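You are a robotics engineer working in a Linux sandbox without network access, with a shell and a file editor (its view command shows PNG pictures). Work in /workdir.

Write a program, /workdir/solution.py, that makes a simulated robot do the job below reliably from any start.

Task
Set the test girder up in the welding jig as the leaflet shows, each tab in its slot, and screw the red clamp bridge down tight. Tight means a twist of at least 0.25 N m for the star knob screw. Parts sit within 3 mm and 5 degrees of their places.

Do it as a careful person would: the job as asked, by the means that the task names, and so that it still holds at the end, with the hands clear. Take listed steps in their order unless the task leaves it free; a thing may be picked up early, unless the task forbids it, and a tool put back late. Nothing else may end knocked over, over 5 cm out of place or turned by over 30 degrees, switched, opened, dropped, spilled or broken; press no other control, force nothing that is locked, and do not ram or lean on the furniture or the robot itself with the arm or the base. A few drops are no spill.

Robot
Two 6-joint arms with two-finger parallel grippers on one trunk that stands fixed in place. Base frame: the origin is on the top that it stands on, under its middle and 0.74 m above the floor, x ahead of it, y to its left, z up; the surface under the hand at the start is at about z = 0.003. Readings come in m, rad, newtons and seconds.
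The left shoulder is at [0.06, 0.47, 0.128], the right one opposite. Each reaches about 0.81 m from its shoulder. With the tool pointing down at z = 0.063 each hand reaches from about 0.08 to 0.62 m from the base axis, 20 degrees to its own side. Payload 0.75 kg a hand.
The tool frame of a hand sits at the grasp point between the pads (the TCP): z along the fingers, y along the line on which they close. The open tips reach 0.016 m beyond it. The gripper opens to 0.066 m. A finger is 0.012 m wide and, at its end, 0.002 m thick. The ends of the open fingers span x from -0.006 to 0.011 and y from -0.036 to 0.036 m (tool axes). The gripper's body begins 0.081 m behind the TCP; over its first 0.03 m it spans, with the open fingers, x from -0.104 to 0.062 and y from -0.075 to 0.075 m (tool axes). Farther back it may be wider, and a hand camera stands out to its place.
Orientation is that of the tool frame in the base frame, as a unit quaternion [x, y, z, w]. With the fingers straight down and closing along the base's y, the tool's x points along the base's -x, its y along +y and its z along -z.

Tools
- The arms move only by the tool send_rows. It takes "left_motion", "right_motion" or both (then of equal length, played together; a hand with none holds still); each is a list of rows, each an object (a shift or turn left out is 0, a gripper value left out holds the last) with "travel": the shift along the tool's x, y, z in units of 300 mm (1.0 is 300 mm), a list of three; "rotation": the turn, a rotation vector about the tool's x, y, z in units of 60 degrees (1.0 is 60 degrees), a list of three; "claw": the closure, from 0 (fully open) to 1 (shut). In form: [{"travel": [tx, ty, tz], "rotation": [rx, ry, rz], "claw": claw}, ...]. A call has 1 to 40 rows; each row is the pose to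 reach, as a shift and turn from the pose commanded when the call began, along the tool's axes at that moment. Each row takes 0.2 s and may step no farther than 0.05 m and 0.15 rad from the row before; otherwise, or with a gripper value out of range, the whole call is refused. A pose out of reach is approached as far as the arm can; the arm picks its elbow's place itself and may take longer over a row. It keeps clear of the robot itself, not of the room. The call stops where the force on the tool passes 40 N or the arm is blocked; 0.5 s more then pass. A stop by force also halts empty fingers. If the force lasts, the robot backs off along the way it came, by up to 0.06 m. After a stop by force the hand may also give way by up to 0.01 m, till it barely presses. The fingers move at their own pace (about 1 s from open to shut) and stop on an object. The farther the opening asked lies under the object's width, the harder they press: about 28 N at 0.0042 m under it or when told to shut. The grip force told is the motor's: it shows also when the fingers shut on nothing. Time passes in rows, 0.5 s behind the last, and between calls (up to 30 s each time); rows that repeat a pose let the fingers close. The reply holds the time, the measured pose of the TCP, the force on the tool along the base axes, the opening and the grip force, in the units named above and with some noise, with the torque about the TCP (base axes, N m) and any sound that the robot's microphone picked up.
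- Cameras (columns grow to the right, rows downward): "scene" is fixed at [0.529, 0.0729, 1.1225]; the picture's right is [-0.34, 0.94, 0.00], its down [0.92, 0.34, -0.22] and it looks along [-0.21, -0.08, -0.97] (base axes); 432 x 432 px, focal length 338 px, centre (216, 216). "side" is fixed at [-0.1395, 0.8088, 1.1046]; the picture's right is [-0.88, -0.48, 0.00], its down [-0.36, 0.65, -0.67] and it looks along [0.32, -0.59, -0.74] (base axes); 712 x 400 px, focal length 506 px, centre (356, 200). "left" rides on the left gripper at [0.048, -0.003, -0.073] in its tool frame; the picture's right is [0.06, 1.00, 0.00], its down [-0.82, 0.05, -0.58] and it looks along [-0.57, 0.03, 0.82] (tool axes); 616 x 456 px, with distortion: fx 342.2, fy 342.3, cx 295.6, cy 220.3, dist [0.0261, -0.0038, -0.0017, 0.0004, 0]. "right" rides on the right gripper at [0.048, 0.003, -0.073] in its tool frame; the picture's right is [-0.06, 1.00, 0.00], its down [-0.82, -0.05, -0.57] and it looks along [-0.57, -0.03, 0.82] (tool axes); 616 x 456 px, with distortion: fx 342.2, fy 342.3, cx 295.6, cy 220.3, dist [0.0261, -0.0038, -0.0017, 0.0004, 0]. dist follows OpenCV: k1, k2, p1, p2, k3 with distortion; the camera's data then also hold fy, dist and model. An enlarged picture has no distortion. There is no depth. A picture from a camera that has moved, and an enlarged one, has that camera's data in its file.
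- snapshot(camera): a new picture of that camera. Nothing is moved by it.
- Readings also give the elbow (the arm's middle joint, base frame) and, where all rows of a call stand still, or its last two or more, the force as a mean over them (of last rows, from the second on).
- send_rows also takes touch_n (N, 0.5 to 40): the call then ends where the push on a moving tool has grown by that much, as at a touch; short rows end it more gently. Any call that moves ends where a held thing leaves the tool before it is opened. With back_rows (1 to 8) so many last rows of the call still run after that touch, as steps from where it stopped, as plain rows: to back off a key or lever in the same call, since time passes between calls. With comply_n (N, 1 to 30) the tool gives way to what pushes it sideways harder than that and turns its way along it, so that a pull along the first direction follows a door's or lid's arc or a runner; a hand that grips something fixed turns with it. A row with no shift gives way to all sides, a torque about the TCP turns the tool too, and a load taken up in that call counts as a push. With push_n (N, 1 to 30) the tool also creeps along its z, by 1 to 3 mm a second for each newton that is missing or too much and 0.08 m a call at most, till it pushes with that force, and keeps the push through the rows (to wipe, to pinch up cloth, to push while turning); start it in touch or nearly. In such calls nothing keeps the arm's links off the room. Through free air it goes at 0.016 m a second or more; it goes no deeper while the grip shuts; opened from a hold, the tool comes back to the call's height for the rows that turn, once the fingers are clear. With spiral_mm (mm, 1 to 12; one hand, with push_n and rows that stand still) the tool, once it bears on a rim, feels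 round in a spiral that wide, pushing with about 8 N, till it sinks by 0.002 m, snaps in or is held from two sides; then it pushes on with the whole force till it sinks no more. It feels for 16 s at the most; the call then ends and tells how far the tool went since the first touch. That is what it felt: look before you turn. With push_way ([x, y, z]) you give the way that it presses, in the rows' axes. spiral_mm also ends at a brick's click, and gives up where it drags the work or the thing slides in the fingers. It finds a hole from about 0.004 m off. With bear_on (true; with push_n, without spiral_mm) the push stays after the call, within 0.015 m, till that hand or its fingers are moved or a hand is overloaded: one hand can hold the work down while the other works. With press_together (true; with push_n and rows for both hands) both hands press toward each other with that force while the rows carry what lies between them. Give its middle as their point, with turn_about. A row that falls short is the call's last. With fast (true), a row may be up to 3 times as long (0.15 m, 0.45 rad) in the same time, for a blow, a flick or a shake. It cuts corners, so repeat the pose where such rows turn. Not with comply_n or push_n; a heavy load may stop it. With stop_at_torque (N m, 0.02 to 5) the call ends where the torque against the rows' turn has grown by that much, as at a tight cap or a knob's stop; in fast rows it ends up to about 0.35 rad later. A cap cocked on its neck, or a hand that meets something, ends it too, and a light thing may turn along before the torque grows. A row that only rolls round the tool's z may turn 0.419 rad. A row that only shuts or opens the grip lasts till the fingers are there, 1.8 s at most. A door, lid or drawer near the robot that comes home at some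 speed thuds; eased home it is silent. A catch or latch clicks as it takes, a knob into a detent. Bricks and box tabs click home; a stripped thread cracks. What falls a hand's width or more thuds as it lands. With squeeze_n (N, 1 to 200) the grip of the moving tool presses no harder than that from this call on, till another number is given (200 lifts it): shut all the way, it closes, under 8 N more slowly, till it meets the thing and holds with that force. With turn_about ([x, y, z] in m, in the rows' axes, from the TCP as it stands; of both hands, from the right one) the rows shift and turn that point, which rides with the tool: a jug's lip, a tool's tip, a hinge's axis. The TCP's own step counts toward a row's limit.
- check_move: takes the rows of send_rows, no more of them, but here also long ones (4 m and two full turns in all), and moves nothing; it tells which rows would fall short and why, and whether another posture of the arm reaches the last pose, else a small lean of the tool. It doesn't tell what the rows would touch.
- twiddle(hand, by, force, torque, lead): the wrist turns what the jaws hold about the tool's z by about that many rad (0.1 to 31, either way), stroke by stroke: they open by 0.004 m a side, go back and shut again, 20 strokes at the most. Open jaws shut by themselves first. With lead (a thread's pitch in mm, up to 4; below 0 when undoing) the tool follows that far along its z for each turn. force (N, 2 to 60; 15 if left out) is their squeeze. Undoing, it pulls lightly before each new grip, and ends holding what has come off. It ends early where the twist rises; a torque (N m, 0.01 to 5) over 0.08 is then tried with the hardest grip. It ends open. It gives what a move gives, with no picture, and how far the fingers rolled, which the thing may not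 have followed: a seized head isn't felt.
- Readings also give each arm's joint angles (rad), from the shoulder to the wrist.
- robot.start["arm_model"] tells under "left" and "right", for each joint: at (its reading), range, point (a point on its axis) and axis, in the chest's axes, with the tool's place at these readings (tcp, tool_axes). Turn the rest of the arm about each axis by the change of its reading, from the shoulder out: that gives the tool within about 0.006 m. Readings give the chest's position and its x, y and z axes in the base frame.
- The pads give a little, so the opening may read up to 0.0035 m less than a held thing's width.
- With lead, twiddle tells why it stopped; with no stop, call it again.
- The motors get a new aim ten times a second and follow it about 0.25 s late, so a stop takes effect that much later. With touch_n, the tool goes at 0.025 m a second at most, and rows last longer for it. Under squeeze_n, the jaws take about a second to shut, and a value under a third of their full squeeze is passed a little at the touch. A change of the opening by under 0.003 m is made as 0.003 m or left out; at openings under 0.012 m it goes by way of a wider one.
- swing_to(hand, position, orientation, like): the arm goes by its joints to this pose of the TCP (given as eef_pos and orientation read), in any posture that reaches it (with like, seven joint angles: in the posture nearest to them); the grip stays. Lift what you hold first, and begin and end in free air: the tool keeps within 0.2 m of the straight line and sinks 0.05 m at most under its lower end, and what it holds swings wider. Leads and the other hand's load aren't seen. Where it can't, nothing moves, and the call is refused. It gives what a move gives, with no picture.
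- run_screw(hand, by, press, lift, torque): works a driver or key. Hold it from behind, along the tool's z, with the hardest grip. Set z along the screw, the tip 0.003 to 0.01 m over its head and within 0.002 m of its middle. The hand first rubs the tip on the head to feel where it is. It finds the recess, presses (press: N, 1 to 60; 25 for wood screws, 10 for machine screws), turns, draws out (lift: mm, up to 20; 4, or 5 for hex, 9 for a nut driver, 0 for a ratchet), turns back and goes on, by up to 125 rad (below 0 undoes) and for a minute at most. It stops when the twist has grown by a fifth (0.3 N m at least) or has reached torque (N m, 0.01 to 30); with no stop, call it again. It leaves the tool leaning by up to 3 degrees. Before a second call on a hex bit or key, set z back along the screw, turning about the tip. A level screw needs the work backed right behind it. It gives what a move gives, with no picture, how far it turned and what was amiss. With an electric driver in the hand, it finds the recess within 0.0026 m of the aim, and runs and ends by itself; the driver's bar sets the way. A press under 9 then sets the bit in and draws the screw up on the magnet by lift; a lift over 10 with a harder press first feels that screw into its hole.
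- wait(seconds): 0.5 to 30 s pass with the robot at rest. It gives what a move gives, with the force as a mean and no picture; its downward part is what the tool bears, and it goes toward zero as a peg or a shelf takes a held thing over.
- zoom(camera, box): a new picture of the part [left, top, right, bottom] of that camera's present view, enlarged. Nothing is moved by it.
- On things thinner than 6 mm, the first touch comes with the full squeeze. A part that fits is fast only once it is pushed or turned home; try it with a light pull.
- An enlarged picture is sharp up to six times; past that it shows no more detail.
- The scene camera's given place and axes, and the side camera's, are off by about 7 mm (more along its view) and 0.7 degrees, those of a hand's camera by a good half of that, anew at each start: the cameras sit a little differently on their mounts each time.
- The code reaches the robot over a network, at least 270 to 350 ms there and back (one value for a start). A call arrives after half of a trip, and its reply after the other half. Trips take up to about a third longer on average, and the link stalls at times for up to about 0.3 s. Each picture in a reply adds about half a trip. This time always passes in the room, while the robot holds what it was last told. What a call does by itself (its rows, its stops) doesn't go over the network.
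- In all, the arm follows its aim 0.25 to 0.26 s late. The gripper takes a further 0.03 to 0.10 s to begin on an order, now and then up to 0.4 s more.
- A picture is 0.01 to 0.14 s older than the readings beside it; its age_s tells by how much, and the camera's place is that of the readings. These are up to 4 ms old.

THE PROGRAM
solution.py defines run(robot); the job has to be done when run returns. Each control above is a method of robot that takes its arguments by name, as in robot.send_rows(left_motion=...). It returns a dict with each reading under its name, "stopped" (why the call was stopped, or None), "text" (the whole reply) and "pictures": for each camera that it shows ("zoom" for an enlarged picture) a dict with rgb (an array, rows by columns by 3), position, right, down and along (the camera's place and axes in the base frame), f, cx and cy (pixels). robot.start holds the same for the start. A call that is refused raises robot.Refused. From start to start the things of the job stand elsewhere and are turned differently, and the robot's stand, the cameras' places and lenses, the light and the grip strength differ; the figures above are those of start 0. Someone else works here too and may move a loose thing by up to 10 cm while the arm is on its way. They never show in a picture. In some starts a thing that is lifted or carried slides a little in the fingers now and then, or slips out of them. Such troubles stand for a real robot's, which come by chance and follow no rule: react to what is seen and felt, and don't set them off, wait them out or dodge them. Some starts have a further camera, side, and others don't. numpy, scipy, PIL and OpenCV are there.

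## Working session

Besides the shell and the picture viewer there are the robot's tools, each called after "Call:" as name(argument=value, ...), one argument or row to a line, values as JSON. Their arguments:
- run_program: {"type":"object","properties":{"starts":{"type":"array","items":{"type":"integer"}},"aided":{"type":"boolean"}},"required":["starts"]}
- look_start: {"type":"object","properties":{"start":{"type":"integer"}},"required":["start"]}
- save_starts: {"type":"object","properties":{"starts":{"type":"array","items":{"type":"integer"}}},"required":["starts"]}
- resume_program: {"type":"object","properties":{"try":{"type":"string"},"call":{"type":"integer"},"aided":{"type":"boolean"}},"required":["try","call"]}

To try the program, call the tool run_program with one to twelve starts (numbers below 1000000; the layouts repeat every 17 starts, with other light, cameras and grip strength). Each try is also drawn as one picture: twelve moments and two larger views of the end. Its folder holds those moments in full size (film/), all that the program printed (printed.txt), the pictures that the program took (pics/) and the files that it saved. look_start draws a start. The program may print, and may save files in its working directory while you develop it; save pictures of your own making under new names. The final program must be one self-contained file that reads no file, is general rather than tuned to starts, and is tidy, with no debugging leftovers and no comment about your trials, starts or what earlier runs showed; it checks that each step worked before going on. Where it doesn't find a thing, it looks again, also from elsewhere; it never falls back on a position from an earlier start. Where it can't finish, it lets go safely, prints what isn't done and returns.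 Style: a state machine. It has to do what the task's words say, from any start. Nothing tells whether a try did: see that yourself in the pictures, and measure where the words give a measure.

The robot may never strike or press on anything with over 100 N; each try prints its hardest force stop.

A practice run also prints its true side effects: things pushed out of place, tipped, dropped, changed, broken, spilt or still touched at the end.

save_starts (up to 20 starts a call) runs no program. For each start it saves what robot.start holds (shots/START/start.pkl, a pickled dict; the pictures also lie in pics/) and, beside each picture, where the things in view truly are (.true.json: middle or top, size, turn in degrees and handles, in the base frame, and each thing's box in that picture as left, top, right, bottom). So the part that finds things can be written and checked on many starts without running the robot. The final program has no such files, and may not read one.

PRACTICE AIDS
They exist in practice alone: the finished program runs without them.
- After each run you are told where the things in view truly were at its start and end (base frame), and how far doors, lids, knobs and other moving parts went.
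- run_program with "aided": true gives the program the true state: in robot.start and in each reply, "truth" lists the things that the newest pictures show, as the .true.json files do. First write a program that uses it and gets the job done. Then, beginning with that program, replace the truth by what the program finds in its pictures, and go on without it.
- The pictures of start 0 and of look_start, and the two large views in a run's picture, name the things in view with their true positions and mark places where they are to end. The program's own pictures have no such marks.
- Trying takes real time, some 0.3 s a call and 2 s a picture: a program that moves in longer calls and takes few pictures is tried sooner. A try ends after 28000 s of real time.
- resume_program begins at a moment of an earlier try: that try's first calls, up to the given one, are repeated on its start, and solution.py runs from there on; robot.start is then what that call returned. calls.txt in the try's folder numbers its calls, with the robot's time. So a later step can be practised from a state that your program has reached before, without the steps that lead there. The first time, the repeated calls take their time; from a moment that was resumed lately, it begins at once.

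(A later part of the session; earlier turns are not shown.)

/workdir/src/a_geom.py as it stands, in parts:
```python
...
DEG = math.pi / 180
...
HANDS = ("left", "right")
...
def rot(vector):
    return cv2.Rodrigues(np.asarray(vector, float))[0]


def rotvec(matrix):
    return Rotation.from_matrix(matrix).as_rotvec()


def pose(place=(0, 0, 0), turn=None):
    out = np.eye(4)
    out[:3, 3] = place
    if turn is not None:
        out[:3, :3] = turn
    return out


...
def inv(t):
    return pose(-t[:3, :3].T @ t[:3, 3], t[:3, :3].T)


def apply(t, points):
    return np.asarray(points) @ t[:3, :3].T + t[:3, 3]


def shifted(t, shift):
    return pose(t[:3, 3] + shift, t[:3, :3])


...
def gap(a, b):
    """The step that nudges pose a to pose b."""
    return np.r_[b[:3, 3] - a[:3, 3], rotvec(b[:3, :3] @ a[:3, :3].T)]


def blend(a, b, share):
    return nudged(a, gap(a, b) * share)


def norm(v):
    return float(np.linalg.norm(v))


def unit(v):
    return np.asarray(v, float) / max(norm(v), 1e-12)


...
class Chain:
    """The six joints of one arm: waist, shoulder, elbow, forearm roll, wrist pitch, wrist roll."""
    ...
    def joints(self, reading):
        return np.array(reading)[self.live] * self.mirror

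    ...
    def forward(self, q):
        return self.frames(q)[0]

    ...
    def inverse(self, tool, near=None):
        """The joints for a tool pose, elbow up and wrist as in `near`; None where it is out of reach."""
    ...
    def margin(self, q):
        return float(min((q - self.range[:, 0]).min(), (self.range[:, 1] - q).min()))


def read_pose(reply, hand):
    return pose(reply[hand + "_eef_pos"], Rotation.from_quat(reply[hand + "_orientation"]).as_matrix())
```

Call:
run_program(
  starts=[3],
)

```text
start 3: the program ran to its end; ended at 356 s after 189 calls; force stops 3, the hardest at 40 N; side effects: none; picture: runs/005_start3/film.png
truly, at the start (base frame, m): dark bottom flange middle [0.226, 0.385, 0.023], turned -90.0 degrees; bright top flange middle [0.316, 0.385, 0.023], turned -90.0 degrees; long web plate middle [0.385, 0.385, 0.04], turned -90.0 degrees; narrow stiffener middle [0.452, 0.497, 0.037], turned -90.0 degrees; narrow stiffener middle [0.452, 0.452, 0.037], turned -90.0 degrees; narrow stiffener middle [0.452, 0.407, 0.037], turned -90.0 degrees; narrow stiffener middle [0.452, 0.362, 0.037], turned -90.0 degrees; girder end plate middle [0.452, 0.317, 0.037], turned -90.0 degrees; girder end plate middle [0.452, 0.272, 0.037], turned -90.0 degrees; yellow stop disc middle [0.035, -0.136, 0.017], turned -95.0 degrees; yellow stop disc middle [0.44, -0.055, 0.017], turned -67.0 degrees; yellow stop disc middle [0.352, -0.138, 0.017], turned -109.0 degrees; yellow stop disc middle [0.417, 0.135, 0.017], turned 50.0 degrees; yellow stop disc middle [0.17, -0.075, 0.017], turned 42.0 degrees; yellow stop disc middle [0.471, -0.437, 0.017], turned 117.0 degrees; brass earth stud middle [0.452, -0.199, 0.058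], turned -90.0 degrees
truly, at the end (base frame, m): dark bottom flange middle [0.226, 0.385, 0.023], turned -90.0 degrees; bright top flange middle [0.316, 0.385, 0.023], turned -90.0 degrees; long web plate middle [0.385, 0.385, 0.04], turned -90.0 degrees; narrow stiffener middle [0.452, 0.497, 0.037], turned -90.0 degrees; narrow stiffener middle [0.452, 0.452, 0.037], turned -90.0 degrees; narrow stiffener middle [0.452, 0.407, 0.037], turned -90.0 degrees; narrow stiffener middle [0.452, 0.362, 0.037], turned -90.0 degrees; girder end plate middle [0.452, 0.317, 0.037], turned -90.0 degrees; girder end plate middle [0.451, 0.272, 0.037], turned -90.0 degrees; yellow stop disc middle [0.035, -0.136, 0.017], turned -95.0 degrees; yellow stop disc middle [0.44, -0.055, 0.017], turned -67.0 degrees; yellow stop disc middle [0.352, -0.138, 0.017], turned -109.0 degrees; yellow stop disc middle [0.417, 0.135, 0.017], turned 50.0 degrees; yellow stop disc middle [0.17, -0.075, 0.017], turned 42.0 degrees; yellow stop disc middle [0.471, -0.437, 0.017], turned 117.0 degrees; brass earth stud middle [0.452, -0.199, 0.058], turned -90.0 degrees
```

```bash
cd /workdir; cat > dev/t3.py <<'EOF'
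import pickle,sys,glob; sys.path.insert(0,'src')
from a_geom import *
np.set_printoptions(precision=1,suppress=True,linewidth=170)
L=pickle.load(open(sorted(glob.glob('runs/*'))[-1]+'/log.pkl','rb'))
d=pickle.load(open('shots/3/start.pkl','rb'))
C={h:Chain(d['arm_model'][h],np.array(d['chest position'])) for h in HANDS}
q0=None
for tag,h,T,r in L:
    if tag in('step','wait'):
        c=C[h]; q=c.inverse(read_pose(r,h)); qc=c.inverse(T); q=(q+c.joints(r[h+'_joint angles']))/2
        if q0 is None: q0=qc
        print(tag[0],'%3.0f'%((qc-q0)[0]*1e3),'q',(q-q0)*1e3,'cmd-q',(qc-q)*1e3)
EOF
python3 dev/t3.py
```

```text
s   0 q [ -6.7  -2.    6.    7.2   3.4 -13.5] cmd-q [ 6.7  2.  -6.  -7.2 -3.4 13.5]
s   4 q [-4.1 -2.   5.3  6.4  3.  -6. ] cmd-q [ 8.1 -4.  -1.3 -2.4 -7.  10. ]
s   8 q [ 2.6 -2.   3.3  9.1  0.5 -1.6] cmd-q [  5.4 -10.    4.7  -1.1  -8.5   9.6]
s  12 q [ 5.5 -0.8  2.2 19.3 -0.9  4.6] cmd-q [  6.5 -17.2   9.8  -7.3 -11.1   7.4]
s  16 q [ 12.3  -2.    8.   20.3 -12.6   8.9] cmd-q [  3.7 -22.    8.   -4.3  -3.4   7.1]
s  20 q [ 15.   -2.    8.3  20.8 -14.9  11.4] cmd-q [  5.  -28.   11.7  -0.8  -5.1   8.6]
s  24 q [ 18.2  -2.6  17.1  28.4 -19.7  19.5] cmd-q [  5.8 -33.4   6.9  -4.4  -4.3   4.5]
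s  28 q [ 24.8  -8.3  20.   33.1 -23.4  23.4] cmd-q [  3.2 -33.7   8.   -5.1  -4.6   4.6]
s  32 q [ 32.4 -12.9  21.9  33.6 -23.2  30.1] cmd-q [ -0.4 -35.1  10.1  -1.6  -8.8   1.9]
s  36 q [ 33.3 -19.8  26.9  38.7 -26.3  29.7] cmd-q [  2.7 -34.2   9.1  -2.7  -9.7   6.3]
s  40 q [ 37.4 -27.7  32.5  42.2 -35.3  32.4] cmd-q [  2.6 -32.3   7.5  -2.2  -4.7   7.6]
s  36 q [ 36.  -28.   35.3  43.2 -37.2  30.9] cmd-q [  0.  -26.    0.7  -7.2   1.2   5.1]
s  32 q [ 33.6 -27.4  33.9  37.7 -33.4  30.3] cmd-q [ -1.6 -20.6  -1.9  -5.7   1.4   1.7]
s  28 q [ 30.2 -29.2  28.4  33.2 -24.9  29.1] cmd-q [ -2.2 -12.8  -0.4  -5.2  -3.1  -1.1]
s  24 q [ 25.3 -28.2  26.   30.8 -22.2  25.5] cmd-q [-1.3 -7.8 -2.  -6.8 -1.8 -1.5]
s  20 q [ 19.3 -28.8  20.4  29.4 -16.3  21.3] cmd-q [ 0.7 -1.2 -0.4 -9.4 -3.7 -1.3]
s  16 q [ 17.7 -28.1  18.5  21.2 -15.6  18.3] cmd-q [-1.7  4.1 -2.5 -5.2 -0.4 -2.3]
s  12 q [ 14.4 -22.3  17.6  19.1 -16.3  16.2] cmd-q [-2.4  4.3 -5.6 -7.1  4.3 -4.2]
s   8 q [  9.6 -20.4  17.2  12.3 -14.9   6.9] cmd-q [-1.6  8.4 -9.2 -4.3  6.9  1.1]
s   4 q [  2.  -15.2  13.1  12.9 -10.5   3.3] cmd-q [ 2.   9.2 -9.1 -8.9  6.5  0.7]
s   0 q [ 0.8 -6.6  8.2  4.8 -0.6  3.3] cmd-q [-0.8  6.6 -8.2 -4.8  0.6 -3.3]
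s  -4 q [-4.4 -2.1  7.5  5.1 -1.6 -9.1] cmd-q [  0.4   8.1 -11.5  -9.1   5.6   5.1]
s  -8 q [ -8.6   7.7  -2.1  -2.2   5.8 -10.2] cmd-q [ 0.6  4.3 -5.9 -5.8  2.2  2.2]
s -12 q [-14.6  12.1  -3.   -2.    5.2 -14.8] cmd-q [  2.6   5.9  -9.  -10.    6.8   2.8]
s -16 q [-14.7  20.3 -13.   -9.3  13.1 -13.9] cmd-q [-1.3  3.7 -3.  -6.7  2.9 -2.1]
s -20 q [-21.2  21.3 -14.   -9.4  14.1 -27.4] cmd-q [  1.2   8.7  -6.  -10.6   5.9   7.4]
s -24 q [-23.5  30.8 -19.9 -15.4  23.9 -28.2] cmd-q [-0.5  5.2 -4.1 -8.6  0.1  4.2]
s -28 q [-26.4  33.4 -21.2 -22.4  24.8 -29.1] cmd-q [-1.6  8.6 -6.8 -5.6  3.2  1.1]
s -32 q [-32.7  37.3 -22.3 -22.9  26.1 -33. ] cmd-q [ 0.7 10.7 -9.7 -9.1  5.9  1. ]
s -36 q [-35.7  44.7 -29.7 -29.7  38.9 -32.8] cmd-q [-0.3  9.3 -6.3 -6.3 -2.9 -3.2]
s -40 q [-42.   47.5 -31.4 -29.2  38.8 -46.6] cmd-q [  2.   12.5  -8.6 -10.8   1.2   6.6]
s -36 q [-41.9  49.8 -33.9 -29.   40.3 -46.6] cmd-q [ 5.9  4.2 -2.1 -7.  -4.3 10.6]
s -32 q [-34.2  50.5 -34.3 -30.2  40.4 -38.6] cmd-q [ 2.2 -2.5  2.3 -1.8 -8.4  6.6]
s -28 q [-32.3  49.5 -33.1 -26.6  33.8 -38. ] cmd-q [ 4.3 -7.5  5.1 -1.4 -5.8 10. ]
s -24 q [-27.2  49.7 -29.6 -22.8  29.7 -27.9] cmd-q [  3.2 -13.7   5.6  -1.2  -5.7   3.9]
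s -20 q [-21.8  49.5 -29.5 -19.3  28.7 -25.8] cmd-q [  1.8 -19.5   9.5  -0.7  -8.7   5.8]
s -16 q [-18.3  49.4 -28.5 -16.8  26.9 -24. ] cmd-q [  2.3 -25.4  12.5   0.8 -10.9   8. ]
s -12 q [-16.5  49.6 -21.9  -7.4  18.5 -18.7] cmd-q [  4.5 -31.6   9.9  -4.6  -6.5   6.7]
s  -8 q [-11.2  47.2 -17.4  -7.6  14.4 -17.2] cmd-q [  3.2 -35.2   9.4  -0.4  -6.4   9.2]
s  -4 q [ -8.3  38.5 -10.2  -0.5   5.5  -8.6] cmd-q [  4.3 -32.5   6.2  -3.5  -1.5   4.6]
s   0 q [-2.5 35.8 -8.6 -0.4  6.1 -3.3] cmd-q [  2.5 -35.8   8.6   0.4  -6.1   3.3]
s   4 q [ 0.3 26.8 -3.   6.7 -0.9 -3.1] cmd-q [  3.7 -32.8   7.   -2.7  -3.1   7.1]
s   8 q [ 4.9 24.8 -0.8  7.3 -1.5  1.4] cmd-q [  3.1 -36.8   8.8   0.7  -6.5   6.6]
s  12 q [ 7.9 14.9  3.2 11.8 -6.9  9.4] cmd-q [  4.1 -32.9   8.8   0.2  -5.1   2.6]
s  16 q [12.4 12.9  5.5 18.8 -8.5 12.4] cmd-q [  3.6 -36.9  10.5  -2.8  -7.5   3.6]
s  20 q [ 17.8   4.   10.6  25.3 -16.7  13.3] cmd-q [  2.2 -34.    9.4  -5.3  -3.3   6.7]
s  24 q [ 24.9   0.8   9.6  24.9 -15.5  20.1] cmd-q [ -0.9 -36.8  14.4  -0.9  -8.5   3.9]
s  28 q [ 26.2  -8.7  20.1  31.  -20.5  26.7] cmd-q [  1.8 -33.3   7.9  -3.   -7.5   1.3]
s  32 q [ 28.3 -18.3  26.1  34.9 -26.7  27.2] cmd-q [  3.7 -29.7   5.9  -2.9  -5.3   4.8]
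s  36 q [ 34.  -23.5  30.   36.9 -28.2  32.6] cmd-q [  2.  -30.5   6.   -0.9  -7.8   3.4]
s  40 q [ 37.5 -25.8  32.6  39.8 -29.3  33.9] cmd-q [  2.5 -34.2   7.4   0.2 -10.7   6.1]
s  36 q [ 37.9 -27.1  32.3  39.8 -28.8  34.3] cmd-q [ -1.9 -26.9   3.7  -3.8  -7.2   1.7]
s  32 q [ 32.1 -27.2  32.3  36.4 -26.3  29.6] cmd-q [ -0.1 -20.8  -0.3  -4.4  -5.7   2.4]
s  28 q [ 28.3 -27.   31.2  35.4 -25.   27.6] cmd-q [ -0.3 -15.   -3.2  -7.4  -3.    0.4]
s  24 q [ 23.7 -27.8  31.5  31.1 -23.7  26.2] cmd-q [ 0.3 -8.2 -7.5 -7.1 -0.3 -2.2]
s  20 q [ 18.9 -27.4  28.7  31.2 -22.2  20.9] cmd-q [  1.1  -2.6  -8.7 -11.2   2.2  -0.9]
s  16 q [ 16.3 -28.2  21.5  22.8 -17.8  13.5] cmd-q [-0.3  4.2 -5.5 -6.8  1.8  2.5]
s  12 q [  7.8 -23.8  18.1  22.7 -15.5   6.9] cmd-q [  4.2   5.8  -6.1 -10.7   3.5   5.1]
s   8 q [  6.2 -20.5  15.5  14.2 -11.5   6. ] cmd-q [ 1.8  8.5 -7.5 -6.2  3.5  2. ]
s   4 q [  0.3 -15.   10.3  15.4  -8.2   1.2] cmd-q [  3.7   9.   -6.3 -11.4   4.2   2.8]
s   0 q [ 1.  -4.3  3.4  6.7  3.  -1.2] cmd-q [-1.   4.3 -3.4 -6.7 -3.   1.2]
w   0 q [ 0.5 -2.8  1.4  7.2  3.6 -1.9] cmd-q [-0.5  2.8 -1.4 -7.2 -3.6  1.9]
w   0 q [ 0.3 -2.3 -0.5  7.2  4.  -3.1] cmd-q [-0.3  2.3  0.5 -7.2 -4.   3.1]
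w   0 q [ 0.6 -1.6 -1.2  6.7  4.8 -2.7] cmd-q [-0.6  1.6  1.2 -6.7 -4.8  2.7]
```

```bash
cd /workdir; cat > dev/t3.py <<'EOF'
import pickle,sys,glob; sys.path.insert(0,'src')
from a_geom import *
np.set_printoptions(precision=2,suppress=True,linewidth=170)
L=pickle.load(open('runs/005_start3/log.pkl','rb'))
d=pickle.load(open('shots/3/start.pkl','rb'))
C={h:Chain(d['arm_model'][h],np.array(d['chest position'])) for h in HANDS}
qp=None;i=0
for tag,h,T,r in L:
    if tag in('cal',):
        c=C[h]; q=c.inverse(read_pose(r,h)); qc=c.inverse(T); q=(q+c.joints(r[h+'_joint angles']))/2
        if qp is not None and (i<22 or r['stopped']): print(h[0],'dq',qc-qp,'cmd-q',((qc-q)*1e3).round(0),r['stopped'] or '')
        if r['stopped']: print(r['text'][:260].replace('\n',' '))
        qp=qc;i+=1
EOF
python3 dev/t3.py
```

```text
l dq [ 0.24  0.27 -0.3  -0.1   0.44  2.18] cmd-q [ 5.  2.  2. -6.  3.  8.] 
l dq [-0.36  0.17 -0.23  0.45  0.03 -1.87] cmd-q [ 2. -5.  7. -2. -2. -2.] 
l dq [-0.03 -0.66  1.    0.1  -0.59 -0.04] cmd-q [ -2. -26.  10.  -3. -10.   2.] 
l dq [ 0.24 -0.22  0.25 -0.41 -0.41 -1.16] cmd-q [  6. -22.  12. -13. -11.   4.] 
l dq [-0.55  0.82 -1.13  0.68  1.22  0.32] cmd-q [-138.  215. -299.  171.  311.   88.] 
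l dq [ 0.28 -0.25  0.3  -0.28 -0.37  0.97] cmd-q [-181.  113. -287.  228.  332.  -82.] 
l dq [ 0.41  0.21 -0.27 -0.45  0.47  1.84] cmd-q [-184.   60. -323.  200.  273. -234.] 
l dq [ 0.04 -0.46  0.48 -0.19 -0.57 -0.61] cmd-q [-261.   -4. -316.  351.  159. -400.] 
l dq [-0.65  0.49 -0.61  0.76  0.25 -1.48] cmd-q [-163.  243. -364.  182.  347.   21.] 
l dq [ 0.12 -0.51  0.64  0.01 -0.39  2.11] cmd-q [-209.  145. -309.  222.  351.  -61.] 
l dq [ 0.37 -0.09  0.05 -0.6   0.15 -0.99] cmd-q [-278.   62. -327.  341.  218. -363.] 
l dq [ 0.13 -0.15  0.43 -0.2  -0.43 -0.46] cmd-q [-236.  -84. -255.  563.  113. -582.] 
l dq [ 0.01  0.45 -0.59 -0.07  0.22 -0.92] cmd-q [-209.   12. -277.  419.  115. -413.] 
l dq [-0.07 -0.57  0.54  0.09 -0.36  0.26] cmd-q [-304.  -20. -297.  691.   58. -668.] 
l dq [ 0.27  0.49 -0.34 -0.11  0.59  1.29] cmd-q [-198.  -88. -249.  314.  125. -398.] 
l dq [-1.04 -0.09  0.07  1.14 -0.04 -1.65] cmd-q [-272.   99. -212.  266.  331. -155.] 
l dq [ 0.31  0.11 -0.24 -0.2   0.21  2.81] cmd-q [-286.   44. -240.  285.  303. -215.] 
l dq [ 0.89  0.    0.2  -0.94 -0.14  1.36] cmd-q [ 182. -115.  -41. -121.   55.  245.] stopped in row 11 (left hand): the force on the tool passed its limit at 40 N (the readings are from after the stop); the commanded pose is now the measured one
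time: 178.0 left_eef_pos: [0.2988, 0.2144, 0.0582] left_orientation: [0.856, 0.443, -0.264, -0.042] left_ft_force: [1.1, 1.3, 5.4] left_torque: [-0.08, 0.04, -0.07] left_gripper_width: 0.0657 left_grasp_force: 0.2 left_joint angles: [0.586, 0.325, 0.0, 1.824, 
l dq [-0.51 -0.37  0.34  0.41 -0.58 -2.27] cmd-q [ 202. -281.   89. -144.  -98.  277.] 
l dq [-0.1   0.7  -1.22  0.14  0.93 -2.44] cmd-q [ 115. -351.  226.  -29. -156.  107.] 
l dq [ 0.43 -0.72  1.33 -0.83 -0.85  1.48] cmd-q [ 269. -186.   29. -242.  112.  395.] 
l dq [ 0.49 -0.56  0.99 -0.34 -0.53  3.21] cmd-q [ 367. -664.  636.  -92. -334. 2545.] stopped in row 11 (left hand): the force on the tool passed its limit at 40 N (the readings are from after the stop); the commanded pose is now the measured one
time: 208.8 left_eef_pos: [0.2663, 0.058, 0.0517] left_orientation: [-0.375, 0.906, 0.055, -0.191] left_ft_force: [-6.0, 7.2, -4.5] left_torque: [-0.31, -0.15, 0.08] left_gripper_width: 0.0661 left_grasp_force: 0.3 left_joint angles: [0.958, 0.581, 0.0, 1.367,
l dq [-0.32  0.66 -1.1   0.24  0.83 -1.11] cmd-q [ -55.   51. -640.  447.  646. 1317.] stopped in row 9 (left hand): the force on the tool passed its limit at 40 N (the readings are from after the stop); the commanded pose is now the measured one
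time: 211.9 left_eef_pos: [0.2661, 0.0578, 0.0491] left_orientation: [-0.435, 0.847, -0.024, -0.306] left_ft_force: [-0.9, 4.0, 4.2] left_torque: [-0.22, -0.09, 0.06] left_gripper_width: 0.0655 left_grasp_force: 0.1 left_joint angles: [0.855, 0.529, 0.0, 1.548
```

```bash
cd /workdir; cat > dev/t3.py <<'EOF'
import pickle,sys,glob; sys.path.insert(0,'src')
from a_geom import *
np.set_printoptions(precision=2,suppress=True,linewidth=170)
L=pickle.load(open('runs/005_start3/log.pkl','rb'))
d=pickle.load(open('shots/3/start.pkl','rb'))
C={h:Chain(d['arm_model'][h],np.array(d['chest position'])) for h in HANDS}
qp=None;i=0
for tag,h,T,r in L:
    if tag in('cal',):
        c=C[h]; q=c.inverse(read_pose(r,h)); qc=c.inverse(T); q=(q+c.joints(r[h+'_joint angles']))/2
        ex=[l for l in r['text'].split('\n') if not l.startswith(('left_','right_','time','chest','left joints','right joints'))]
        if ex and not r['stopped']: print(i,h,qc,T[:3,3],q,ex, [k for k in r if not k.startswith(('left_','right_','time','chest'))])
        if h=='right' and i<48: print(h[0],'dq',qc-qp,'cmd-q',((qc-q)*1e3).round(0),r['stopped'] or '')
        qp=qc;i+=1
EOF
python3 dev/t3.py | cut -c1-520
```

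```text
5 left [-1.48  0.58  1.12  0.5   1.83 -2.52] [0.19 0.04 0.15] [-1.34  0.37  1.42  0.33  1.52 -2.61] ["left hand out of reach, approached as far as the arm can: row 12 (row 12: the arm would meet the robot's body; short by 0.008 m and 0.07 rad)"] ['stopped', 'text', 'left hand out of reach, approached as far as the arm can', "left joints allow a turn about the tool's z of", 'pictures']
16 left [-1.61  0.1   1.82  0.59  1.35 -2.16] [0.16 0.11 0.15] [-1.34  0.    2.04  0.33  1.02 -2.01] ["left hand out of reach, approached as far as the arm can: row 18 (row 18: the arm would meet the robot's body; short by 0.005 m and 0.035 rad)"] ['stopped', 'text', 'left hand out of reach, approached as far as the arm can', "left joints allow a turn about the tool's z of", 'pictures']
19 left [-0.91 -0.16  2.12 -0.14  0.85 -0.25] [0.26 0.18 0.13] [-1.11  0.12  2.03  0.    0.94 -0.53] ['stops so far: 1, the hardest at 40 N'] ['stopped', 'text', "left joints allow a turn about the tool's z of", 'stops so far', 'pictures']
20 left [-1.01  0.54  0.9   0.    1.77 -2.69] [0.32 0.06 0.2 ] [-1.12  0.89  0.68  0.03  1.93 -2.8 ] ['stops so far: 1, the hardest at 40 N'] ['stopped', 'text', "left joints allow a turn about the tool's z of", 'stops so far', 'pictures']
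21 left [-0.57 -0.18  2.24 -0.83  0.93 -1.21] [0.27 0.19 0.14] [-0.84  0.    2.21 -0.59  0.82 -1.6 ] ['stops so far: 1, the hardest at 40 N'] ['stopped', 'text', "left joints allow a turn about the tool's z of", 'stops so far', 'pictures']
22 left [-1.39 -0.12  1.97  0.32  1.05 -1.63] [0.18 0.12 0.16] [-1.34  0.17  1.91  0.06  1.14 -1.67] ["left hand out of reach, approached as far as the arm can: row 12 (row 12: the arm would meet the robot's body; short by 0.013 m and 0.122 rad)", 'stops so far: 1, the hardest at 40 N'] ['stopped', 'text', 'left hand out of reach, approached as far as the arm can', "left joints allow a turn about the tool's z of", 'stops so far', 'pictures']
23 left [-1.08  0.47  1.01 -0.11  1.6  -2.31] [0.27 0.02 0.19] [-1.03  0.7   1.13 -0.27  1.59 -2.43] ['stops so far: 1, the hardest at 40 N'] ['stopped', 'text', "left joints allow a turn about the tool's z of", 'stops so far', 'pictures']
26 right [ 1.37  0.33  1.47 -0.34  1.1   1.45] [0.22 0.   0.14] [ 1.34  0.33  1.49 -0.34  1.12  1.42] ["right hand out of reach, approached as far as the arm can: row 18 (row 18: the arm would meet the robot's body; short by 0.019 m and 0.017 rad)", 'stops so far: 3, the hardest at 40 N'] ['stopped', 'text', 'right hand out of reach, approached as far as the arm can', "right joints allow a turn about the tool's z of", 'stops so far', 'pictures']
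r dq [ 2.28 -0.25  0.56 -0.14 -0.8   1.67] cmd-q [ 33.   2. -19.   4. -20.  33.] 
27 right [ 0.97  0.86  0.63  0.39  1.68 -0.76] [0.31 0.03 0.12] [ 0.95  0.88  0.61  0.37  1.72 -0.77] ['stops so far: 3, the hardest at 40 N'] ['stopped', 'text', "right joints allow a turn about the tool's z of", 'stops so far', 'pictures']
r dq [-0.39  0.53 -0.85  0.73  0.58 -2.21] cmd-q [ 29. -17.  21.  24. -37.  12.] 
28 right [0.97 0.81 0.65 0.38 1.52 2.12] [0.33 0.06 0.14] [0.94 0.86 0.62 0.36 1.57 2.1 ] ['stops so far: 3, the hardest at 40 N'] ['stopped', 'text', "right joints allow a turn about the tool's z of", 'stops so far', 'pictures']
r dq [-0.   -0.05  0.02 -0.01 -0.16  2.87] cmd-q [ 27. -51.  32.  22. -44.  12.] 
29 right [ 1.16  0.44  1.17 -0.02  1.17  2.6 ] [0.28 0.03 0.18] [ 1.13  0.48  1.16 -0.02  1.21  2.57] ['stops so far: 3, the hardest at 40 N'] ['stopped', 'text', "right joints allow a turn about the tool's z of", 'stops so far', 'pictures']
r dq [ 0.19 -0.37  0.53 -0.4  -0.35  0.49] cmd-q [ 34. -42.  14.   7. -35.  33.] 
30 right [1.11 0.01 2.04 0.53 0.36 2.01] [ 0.24 -0.04  0.15] [1.06 0.03 2.03 0.5  0.4  2.  ] ['stops so far: 3, the hardest at 40 N'] ['stopped', 'text', "right joints allow a turn about the tool's z of", 'stops so far', 'pictures']
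r dq [-0.06 -0.42  0.87  0.55 -0.82 -0.59] cmd-q [ 43. -16.   7.  33. -44.   8.] 
31 right [ 1.36  0.75  0.67 -0.34  1.75 -0.7 ] [0.24 0.04 0.17] [ 1.32  0.71  0.76 -0.33  1.7  -0.64] ['right hand out of reach, approached as far as the arm can: row 32 (row 32: the arm would meet the other arm; short by 0.003 m and 0.087 rad)', 'stops so far: 3, the hardest at 40 N'] ['stopped', 'text', 'right hand out of reach, approached as far as the arm can', "right joints allow a turn about the tool's z of", 'stops so far', 'pictures']
r dq [ 0.25  0.73 -1.37 -0.88  1.4  -2.71] cmd-q [ 35.  37. -89. -11.  49. -64.] 
32 right [ 1.34  0.7   0.78 -0.17  1.5   2.03] [0.22 0.08 0.16] [ 1.3   0.7   0.85 -0.17  1.46  2.07] ['the right forearm leant on something, up to 6 N', 'stops so far: 3, the hardest at 40 N'] ['stopped', 'text', "right joints allow a turn about the tool's z of", 'the right forearm leant on something, up to 6 N', 'stops so far', 'pictures']
r dq [-0.02 -0.05  0.11  0.17 -0.25  2.73] cmd-q [ 33.  -7. -70.   3.  47. -46.] 
33 right [ 0.95  0.03  1.92  0.44  0.68 -1.02] [ 0.28 -0.07  0.15] [ 0.94  0.03  1.98  0.44  0.62 -0.99] ['stops so far: 3, the hardest at 40 N'] ['stopped', 'text', "right joints allow a turn about the tool's z of", 'stops so far', 'pictures']
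r dq [-0.38 -0.67  1.14  0.61 -0.82 -3.05] cmd-q [ 16.  -0. -61.  -1.  65. -34.] 
34 right [ 1.28  0.74  0.84 -0.07  1.32  0.67] [0.24 0.1  0.12] [ 1.24  0.71  0.92 -0.07  1.26  0.71] ['stops so far: 3, the hardest at 40 N'] ['stopped', 'text', "right joints allow a turn about the tool's z of", 'stops so far', 'pictures']
r dq [ 0.33  0.71 -1.09 -0.5   0.64  1.69] cmd-q [ 36.  32. -87.   6.  61. -40.] 
35 right [0.99 0.35 1.38 0.38 1.03 0.03] [0.3  0.01 0.17] [0.97 0.35 1.45 0.38 0.97 0.05] ['stops so far: 3, the hardest at 40 N'] ['stopped', 'text', "right joints allow a turn about the tool's z of", 'stops so far', 'pictures']
r dq [-0.28 -0.39  0.55  0.44 -0.29 -0.64] cmd-q [ 28.  -2. -69.  -4.  61. -22.] 
36 right [ 1.22  0.7   0.91  0.01  1.19 -0.95] [0.27 0.1  0.12] [ 1.18  0.67  0.99  0.    1.13 -0.9 ] ['stops so far: 3, the hardest at 40 N'] ['stopped', 'text', "right joints allow a turn about the tool's z of", 'stops so far', 'pictures']
r dq [ 0.23  0.35 -0.48 -0.37  0.16 -0.98] cmd-q [ 37.  28. -80.   8.  64. -45.] 
37 right [1.06 0.4  1.06 0.21 1.57 1.2 ] [ 0.26 -0.02  0.22] [1.03 0.39 1.15 0.22 1.5  1.21] ['stops so far: 3, the hardest at 40 N'] ['stopped', 'text', "right joints allow a turn about the tool's z of", 'stops so far', 'pictures']
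r dq [-0.16 -0.3   0.16  0.2   0.38  2.14] cmd-q [ 33.  12. -91.  -4.  68. -16.] 
38 right [ 1.38  0.54  1.13 -0.43  1.3  -1.04] [0.24 0.04 0.14] [ 1.33  0.52  1.17 -0.4   1.3  -0.84] ['right hand out of reach, approached as far as the arm can: row 25 (row 25: the arm would meet the other arm; short by 0.002 m and 0.052 rad)', 'stops so far: 3, the hardest at 40 N'] ['stopped', 'text', 'right hand out of reach, approached as far as the arm can', "right joints allow a turn about the tool's z of", 'stops so far', 'pictures']
r dq [ 0.31  0.14  0.07 -0.64 -0.27 -2.23] cmd-q [  50.   24.  -43.  -32.    3. -193.] 
39 right [0.97 0.15 1.64 0.4  1.06 1.1 ] [ 0.26 -0.06  0.17] [0.95 0.07 1.85 0.47 0.87 1.21] ['stops so far: 3, the hardest at 40 N'] ['stopped', 'text', "right joints allow a turn about the tool's z of", 'stops so far', 'pictures']
r dq [-0.41 -0.4   0.51  0.83 -0.24  2.14] cmd-q [  21.   75. -200.  -72.  192. -105.] 
40 right [1.05 0.67 0.92 0.18 1.51 1.79] [0.3  0.02 0.12] [0.98 0.53 1.21 0.26 1.3  1.89] ['stops so far: 3, the hardest at 40 N'] ['stopped', 'text', "right joints allow a turn about the tool's z of", 'stops so far', 'pictures']
r dq [ 0.08  0.53 -0.72 -0.22  0.45  0.69] cmd-q [  71.  141. -293.  -81.  215.  -95.] 
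41 right [ 1.17  0.63  0.66 -0.    1.81  0.22] [0.26 0.01 0.22] [1.1  0.5  0.97 0.06 1.61 0.38] ['stops so far: 3, the hardest at 40 N'] ['stopped', 'text', "right joints allow a turn about the tool's z of", 'stops so far', 'pictures']
r dq [ 0.12 -0.04 -0.26 -0.18  0.3  -1.57] cmd-q [  72.  130. -312.  -65.  197. -162.] 
42 right [0.97 0.57 1.03 0.41 1.15 2.54] [0.33 0.06 0.17] [0.9  0.46 1.33 0.49 0.92 2.59] ['stops so far: 3, the hardest at 40 N'] ['stopped', 'text', "right joints allow a turn about the tool's z of", 'stops so far', 'pictures']
r dq [-0.2  -0.06  0.38  0.42 -0.66  2.32] cmd-q [  65.  112. -297.  -75.  224.  -47.] 
43 right [1.08 0.7  0.83 0.19 1.47 1.02] [0.3  0.05 0.14] [1.   0.55 1.13 0.25 1.25 1.13] ['stops so far: 3, the hardest at 40 N'] ['stopped', 'text', "right joints allow a turn about the tool's z of", 'stops so far', 'pictures']
r dq [ 0.11  0.13 -0.21 -0.23  0.32 -1.52] cmd-q [  73.  148. -302.  -67.  218. -105.] 
44 right [ 0.92  0.29  1.63  0.49  0.94 -1.57] [ 0.29 -0.04  0.12] [ 0.9   0.23  1.84  0.6   0.75 -1.51] ['stops so far: 3, the hardest at 40 N'] ['stopped', 'text', "right joints allow a turn about the tool's z of", 'stops so far', 'pictures']
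r dq [-0.15 -0.41  0.8   0.3  -0.52 -2.59] cmd-q [  27.   66. -213. -114.  199.  -54.] 
45 right [ 0.88  0.38  1.32  0.48  1.31 -0.55] [ 0.3  -0.03  0.17] [ 0.83  0.23  1.61  0.58  1.1  -0.51] ['stops so far: 3, the hardest at 40 N'] ['stopped', 'text', "right joints allow a turn about the tool's z of", 'stops so far', 'pictures']
r dq [-0.04  0.08 -0.3  -0.01  0.37  1.02] cmd-q [  56.  143. -289. -101.  217.  -36.] 
46 right [ 1.43  0.64  0.85 -0.43  1.41 -2.25] [0.22 0.08 0.18] [ 1.33  0.59  0.95 -0.36  1.37 -1.97] ['right hand out of reach, approached as far as the arm can: row 20 (row 20: the arm would meet the other arm; short by 0.011 m and 0.122 rad)', 'stops so far: 3, the hardest at 40 N'] ['stopped', 'text', 'right hand out of reach, approached as far as the arm can', "right joints allow a turn about the tool's z of", 'stops so far', 'pictures']
r dq [ 0.54  0.27 -0.47 -0.91  0.1  -1.7 ] cmd-q [  94.   53.  -98.  -71.   35. -276.] 
47 right [ 1.67  0.43  1.36 -0.85  1.34 -1.85] [0.16 0.03 0.18] [ 1.33  0.59  0.95 -0.36  1.37 -1.97] ['right hand out of reach, approached as far as the arm can: row 1 (row 1: the arm would meet the other arm; short by 0.013 m and 0.052 rad)', 'stops so far: 3, the hardest at 40 N'] ['stopped', 'text', 'right hand out of reach, approached as far as the arm can', "right joints allow a turn about the tool's z of", 'stops so far', 'pictures']
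r dq [ 0.25 -0.21  0.5  -0.42 -0.07  0.39] cmd-q [ 342. -159.  409. -490.  -37.  121.] 
48 right [ 1.16  0.59  0.96  0.01  1.35 -0.03] [0.28 0.05 0.16] [0.89 0.84 0.76 0.49 1.38 0.  ] ['stops so far: 3, the hardest at 40 N'] ['stopped', 'text', "right joints allow a turn about the tool's z of", 'stops so far', 'pictures']
49 right [ 1.55  0.44  1.17 -0.48  1.43  0.57] [0.16 0.03 0.19] [1.19 0.67 0.8  0.01 1.5  0.51] ['stops so far: 3, the hardest at 40 N'] ['stopped', 'text', "right joints allow a turn about the tool's z of", 'stops so far', 'pictures']
50 right [ 1.23  0.79  0.72 -0.04  1.69  0.42] [0.25 0.04 0.12] [1.01 1.09 0.27 0.39 1.82 0.56] ['right hand out of reach, approached as far as the arm can: row 6 (row 6: the arm is stretched; short by 0.018 m and 0.087 rad)', 'stops so far: 3, the hardest at 40 N'] ['stopped', 'text', 'right hand out of reach, approached as far as the arm can', "right joints allow a turn about the tool's z of", 'stops so far', 'pictures']
51 right [ 1.23  0.36  1.48 -0.06  1.05  1.41] [ 0.24 -0.    0.11] [1.02 0.54 1.37 0.38 1.03 1.35] ['stops so far: 3, the hardest at 40 N'] ['stopped', 'text', "right joints allow a turn about the tool's z of", 'stops so far', 'pictures']
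```

```bash
cd /workdir; cat > dev/mini.py <<'EOF'
"""Small motion helper for measuring runs."""
import sys,pickle,time
sys.path.insert(0,'/workdir/src')
from a_geom import *
DOWN=np.diag([-1.,1,-1])
def ori(yaw=0,pitch=0,roll=0):
    return rot(Z*yaw*DEG)@DOWN@rot(Y*pitch*DEG)@rot(X*roll*DEG)
class Mini:
    def __init__(s,robot):
        s.r=robot; st=robot.start; s.LOG=[]
        s.C={h:Chain(st['arm_model'][h],np.array(st['chest position'])) for h in HANDS}
        s.cmd={h:read_pose(st,h) for h in HANDS}; s.last=st
    def send(s,h,poses,tag='move',claw=None,**kw):
        T0=s.cmd[h]; rows=[]
        for T in poses:
            D=inv(T0)@T
            rows.append(dict(travel=list(D[:3,3]/0.3),rotation=list(rotvec(D[:3,:3])/(np.pi/3))))
            if claw is not None: rows[-1]['claw']=claw
        r=s.r.send_rows(**{h+'_motion':rows},**kw)
        s.cmd[h]=poses[-1]; s.last=r
        if r['stopped'] or 'out of reach' in r['text']:
            s.cmd[h]=read_pose(r,h); print('!',len(s.LOG),r['stopped'],[l for l in r['text'].split('\n') if 'reach' in l])
        s.LOG.append((tag,h,s.cmd[h],r))
        return r
    def line(s,h,T,step=0.03,**kw):
        g=gap(s.cmd[h],T); n=int(max(norm(g[:3])/step,norm(g[3:])/0.12))+1
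        return s.send(h,[blend(s.cmd[h],T,min(i/n,1)) for i in range(1,n+2)],**kw)
    def joint(s,h,T,tag='move',**kw):
        c=s.C[h]; qa=c.inverse(s.cmd[h]); q=c.inverse(T); m=2
        while True:
            P=[c.forward(qa+(q-qa)*i/m) for i in range(m+1)]
            G=np.array([gap(a,b) for a,b in zip(P,P[1:])])
            if np.linalg.norm(G[:,:3],axis=1).max()<0.045 and np.linalg.norm(G[:,3:],axis=1).max()<0.14: break
            m+=1
        P=P[1:]+[P[-1]]
        while P:
            r=s.send(h,P[:40],tag,**kw); P=P[40:]
        return r
    def claw(s,h,w,**kw): return s.send(h,[s.cmd[h]],'claw',claw=float(np.clip(1-w/0.066,0,1)),**kw)
    def snap(s,h):
        r=s.r.snapshot(camera=h); s.LOG.append(('snap',h,s.last,r)); return r
    def zoom(s,h,box):
        r=s.r.zoom(camera=h,box=[int(b) for b in box]); s.LOG.append(('zoom',h,s.last,r)); return r
    def look(s,h,point,dist,R):
        return pose(np.array(point)-R@unit([-0.3,0,0.95])*dist-R@[0.048,0,-0.073],R)
    def save(s): pickle.dump(s.LOG,open('log.pkl','wb'))
EOF
cat > solution.py <<'EOF'
import sys; sys.path.insert(0,'/workdir/dev')
from mini import *
def run(robot):
    m=Mini(robot)
    try: go(m)
    finally: m.save()
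def go(m):
    y0=0.085
    # fingers
    for h,sg in (('left',1),('right',-1)):
        m.joint(h,pose([0.35,sg*0.68,0.2],ori()))
        for w in (0.066,0.045,0.025,0.006,0.0,0.066):
            m.claw(h,w); m.snap(h)
            if h=='left' and w in(0.025,0.0): m.zoom(h,[200,130,400,280])
    rng=np.random.default_rng(1)
    for h,sg in (('left',1),('right',-1)):
        c=m.C[h]; n=0
        while n<(24 if h=='left' else 14):
            R=ori(rng.uniform(-150,150),rng.uniform(-35,45),rng.uniform(-25,25))
            T=m.look(h,np.array([0.29,y0,0.02])+rng.uniform(-1,1,3)*[0.03,0.08,0],rng.uniform(0.17,0.3),R)
            q=c.inverse(T); p=T[:3,3]
            if q is None or c.margin(q)<0.2 or p[2]<0.11 or abs(q[3])>1.3 or q[4]<0.3 or q[2]<0.6 or abs(q[0])>1.25: continue
            if apply(T,[-0.104,0,-0.09])[0]>0.45 or min(apply(T,[[-0.104,0,-0.09],[0.07,0,-0.08]])[:,2])<0.1: continue
            qa=c.inverse(m.cmd[h])
            if min(c.forward(qa+(q-qa)*i/10)[2,3] for i in range(11))<0.105: continue
            m.joint(h,T,'cal'); m.snap(h); n+=1
        m.line(h,shifted(m.cmd[h],[0,0,0.06]))
        if h=='left':
            for pt,d,R in [([0.226,0.385,0.026],0.2,ori(0,15)),([0.226,0.385,0.026],0.2,ori(0,-10)),([0.316,0.385,0.026],0.2,ori(0,15)),([0.385,0.385,0.05],0.2,ori(0,-25)),
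                       ([0.42,0.385,0.05],0.24,ori(0,10)),([0.452,0.49,0.04],0.2,ori(-90,-20)),([0.452,0.3,0.04],0.2,ori(60,-10)),([0.3,0.385,0.02],0.35,ori(-30,10))]:
                m.joint(h,m.look(h,pt,d,R)); m.snap(h)
            m.joint(h,pose([0.35,0.68,0.2],ori()))
    h='right'
    for pt,d,R in [([0.452,-0.199,0.06],0.2,ori(0,-25)),([0.36,-0.28,0.02],0.35,ori(20,10)),([0.352,-0.138,0.02],0.2,ori(30,-30)),
                   ([0.12,-0.25,0.01],0.26,ori(60,10)),([0.12,-0.25,0.01],0.24,ori(100,0)),([0.12,-0.25,0.01],0.24,ori(10,0)),([0.33,-0.43,0.01],0.2,ori(0,10)),([0.33,-0.43,0.01],0.2,ori(-70,-10)),([0.33,-0.43,0.01],0.2,ori(80,0))]:
        m.joint(h,m.look(h,pt,d,R)); m.snap(h)
EOF
```

```text
(no output)
```

Call:
run_program(
  starts=[3],
)

```text
start 3: the program ran to its end; ended at 253 s after 141 calls; force stops 0; side effects: none; picture: runs/006_start3/film.png
truly, at the start (base frame, m): dark bottom flange middle [0.226, 0.385, 0.023], turned -90.0 degrees; bright top flange middle [0.316, 0.385, 0.023], turned -90.0 degrees; long web plate middle [0.385, 0.385, 0.04], turned -90.0 degrees; narrow stiffener middle [0.452, 0.497, 0.037], turned -90.0 degrees; narrow stiffener middle [0.452, 0.452, 0.037], turned -90.0 degrees; narrow stiffener middle [0.452, 0.407, 0.037], turned -90.0 degrees; narrow stiffener middle [0.452, 0.362, 0.037], turned -90.0 degrees; girder end plate middle [0.452, 0.317, 0.037], turned -90.0 degrees; girder end plate middle [0.452, 0.272, 0.037], turned -90.0 degrees; yellow stop disc middle [0.035, -0.136, 0.017], turned -95.0 degrees; yellow stop disc middle [0.44, -0.055, 0.017], turned -67.0 degrees; yellow stop disc middle [0.352, -0.138, 0.017], turned -109.0 degrees; yellow stop disc middle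 [0.417, 0.135, 0.017], turned 50.0 degrees; yellow stop disc middle [0.17, -0.075, 0.017], turned 42.0 degrees; yellow stop disc middle [0.471, -0.437, 0.017], turned 117.0 degrees; brass earth stud middle [0.452, -0.199, 0.058], turned -90.0 degrees
truly, at the end (base frame, m): dark bottom flange middle [0.226, 0.385, 0.023], turned -90.0 degrees; bright top flange middle [0.316, 0.385, 0.023], turned -90.0 degrees; long web plate middle [0.385, 0.385, 0.04], turned -90.0 degrees; narrow stiffener middle [0.452, 0.497, 0.037], turned -90.0 degrees; narrow stiffener middle [0.452, 0.452, 0.037], turned -90.0 degrees; narrow stiffener middle [0.452, 0.407, 0.037], turned -90.0 degrees; narrow stiffener middle [0.452, 0.362, 0.037], turned -90.0 degrees; girder end plate middle [0.452, 0.317, 0.037], turned -90.0 degrees; girder end plate middle [0.452, 0.272, 0.037], turned -90.0 degrees; yellow stop disc middle [0.035, -0.136, 0.017], turned -95.0 degrees; yellow stop disc middle [0.44, -0.055, 0.017], turned -67.0 degrees; yellow stop disc middle [0.352, -0.138, 0.017], turned -109.0 degrees; yellow stop disc middle [0.417, 0.135, 0.017], turned 50.0 degrees; yellow stop disc middle [0.17, -0.075, 0.017], turned 42.0 degrees; yellow stop disc middle [0.471, -0.437, 0.017], turned 117.0 degrees; brass earth stud middle [0.452, -0.199, 0.058], turned -90.0 degrees
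! 133 None ["right hand out of reach, approached as far as the arm can: row 7 (row 7: the arm would meet the robot's body; short by 0.004 m and 0.14 rad)"]
```

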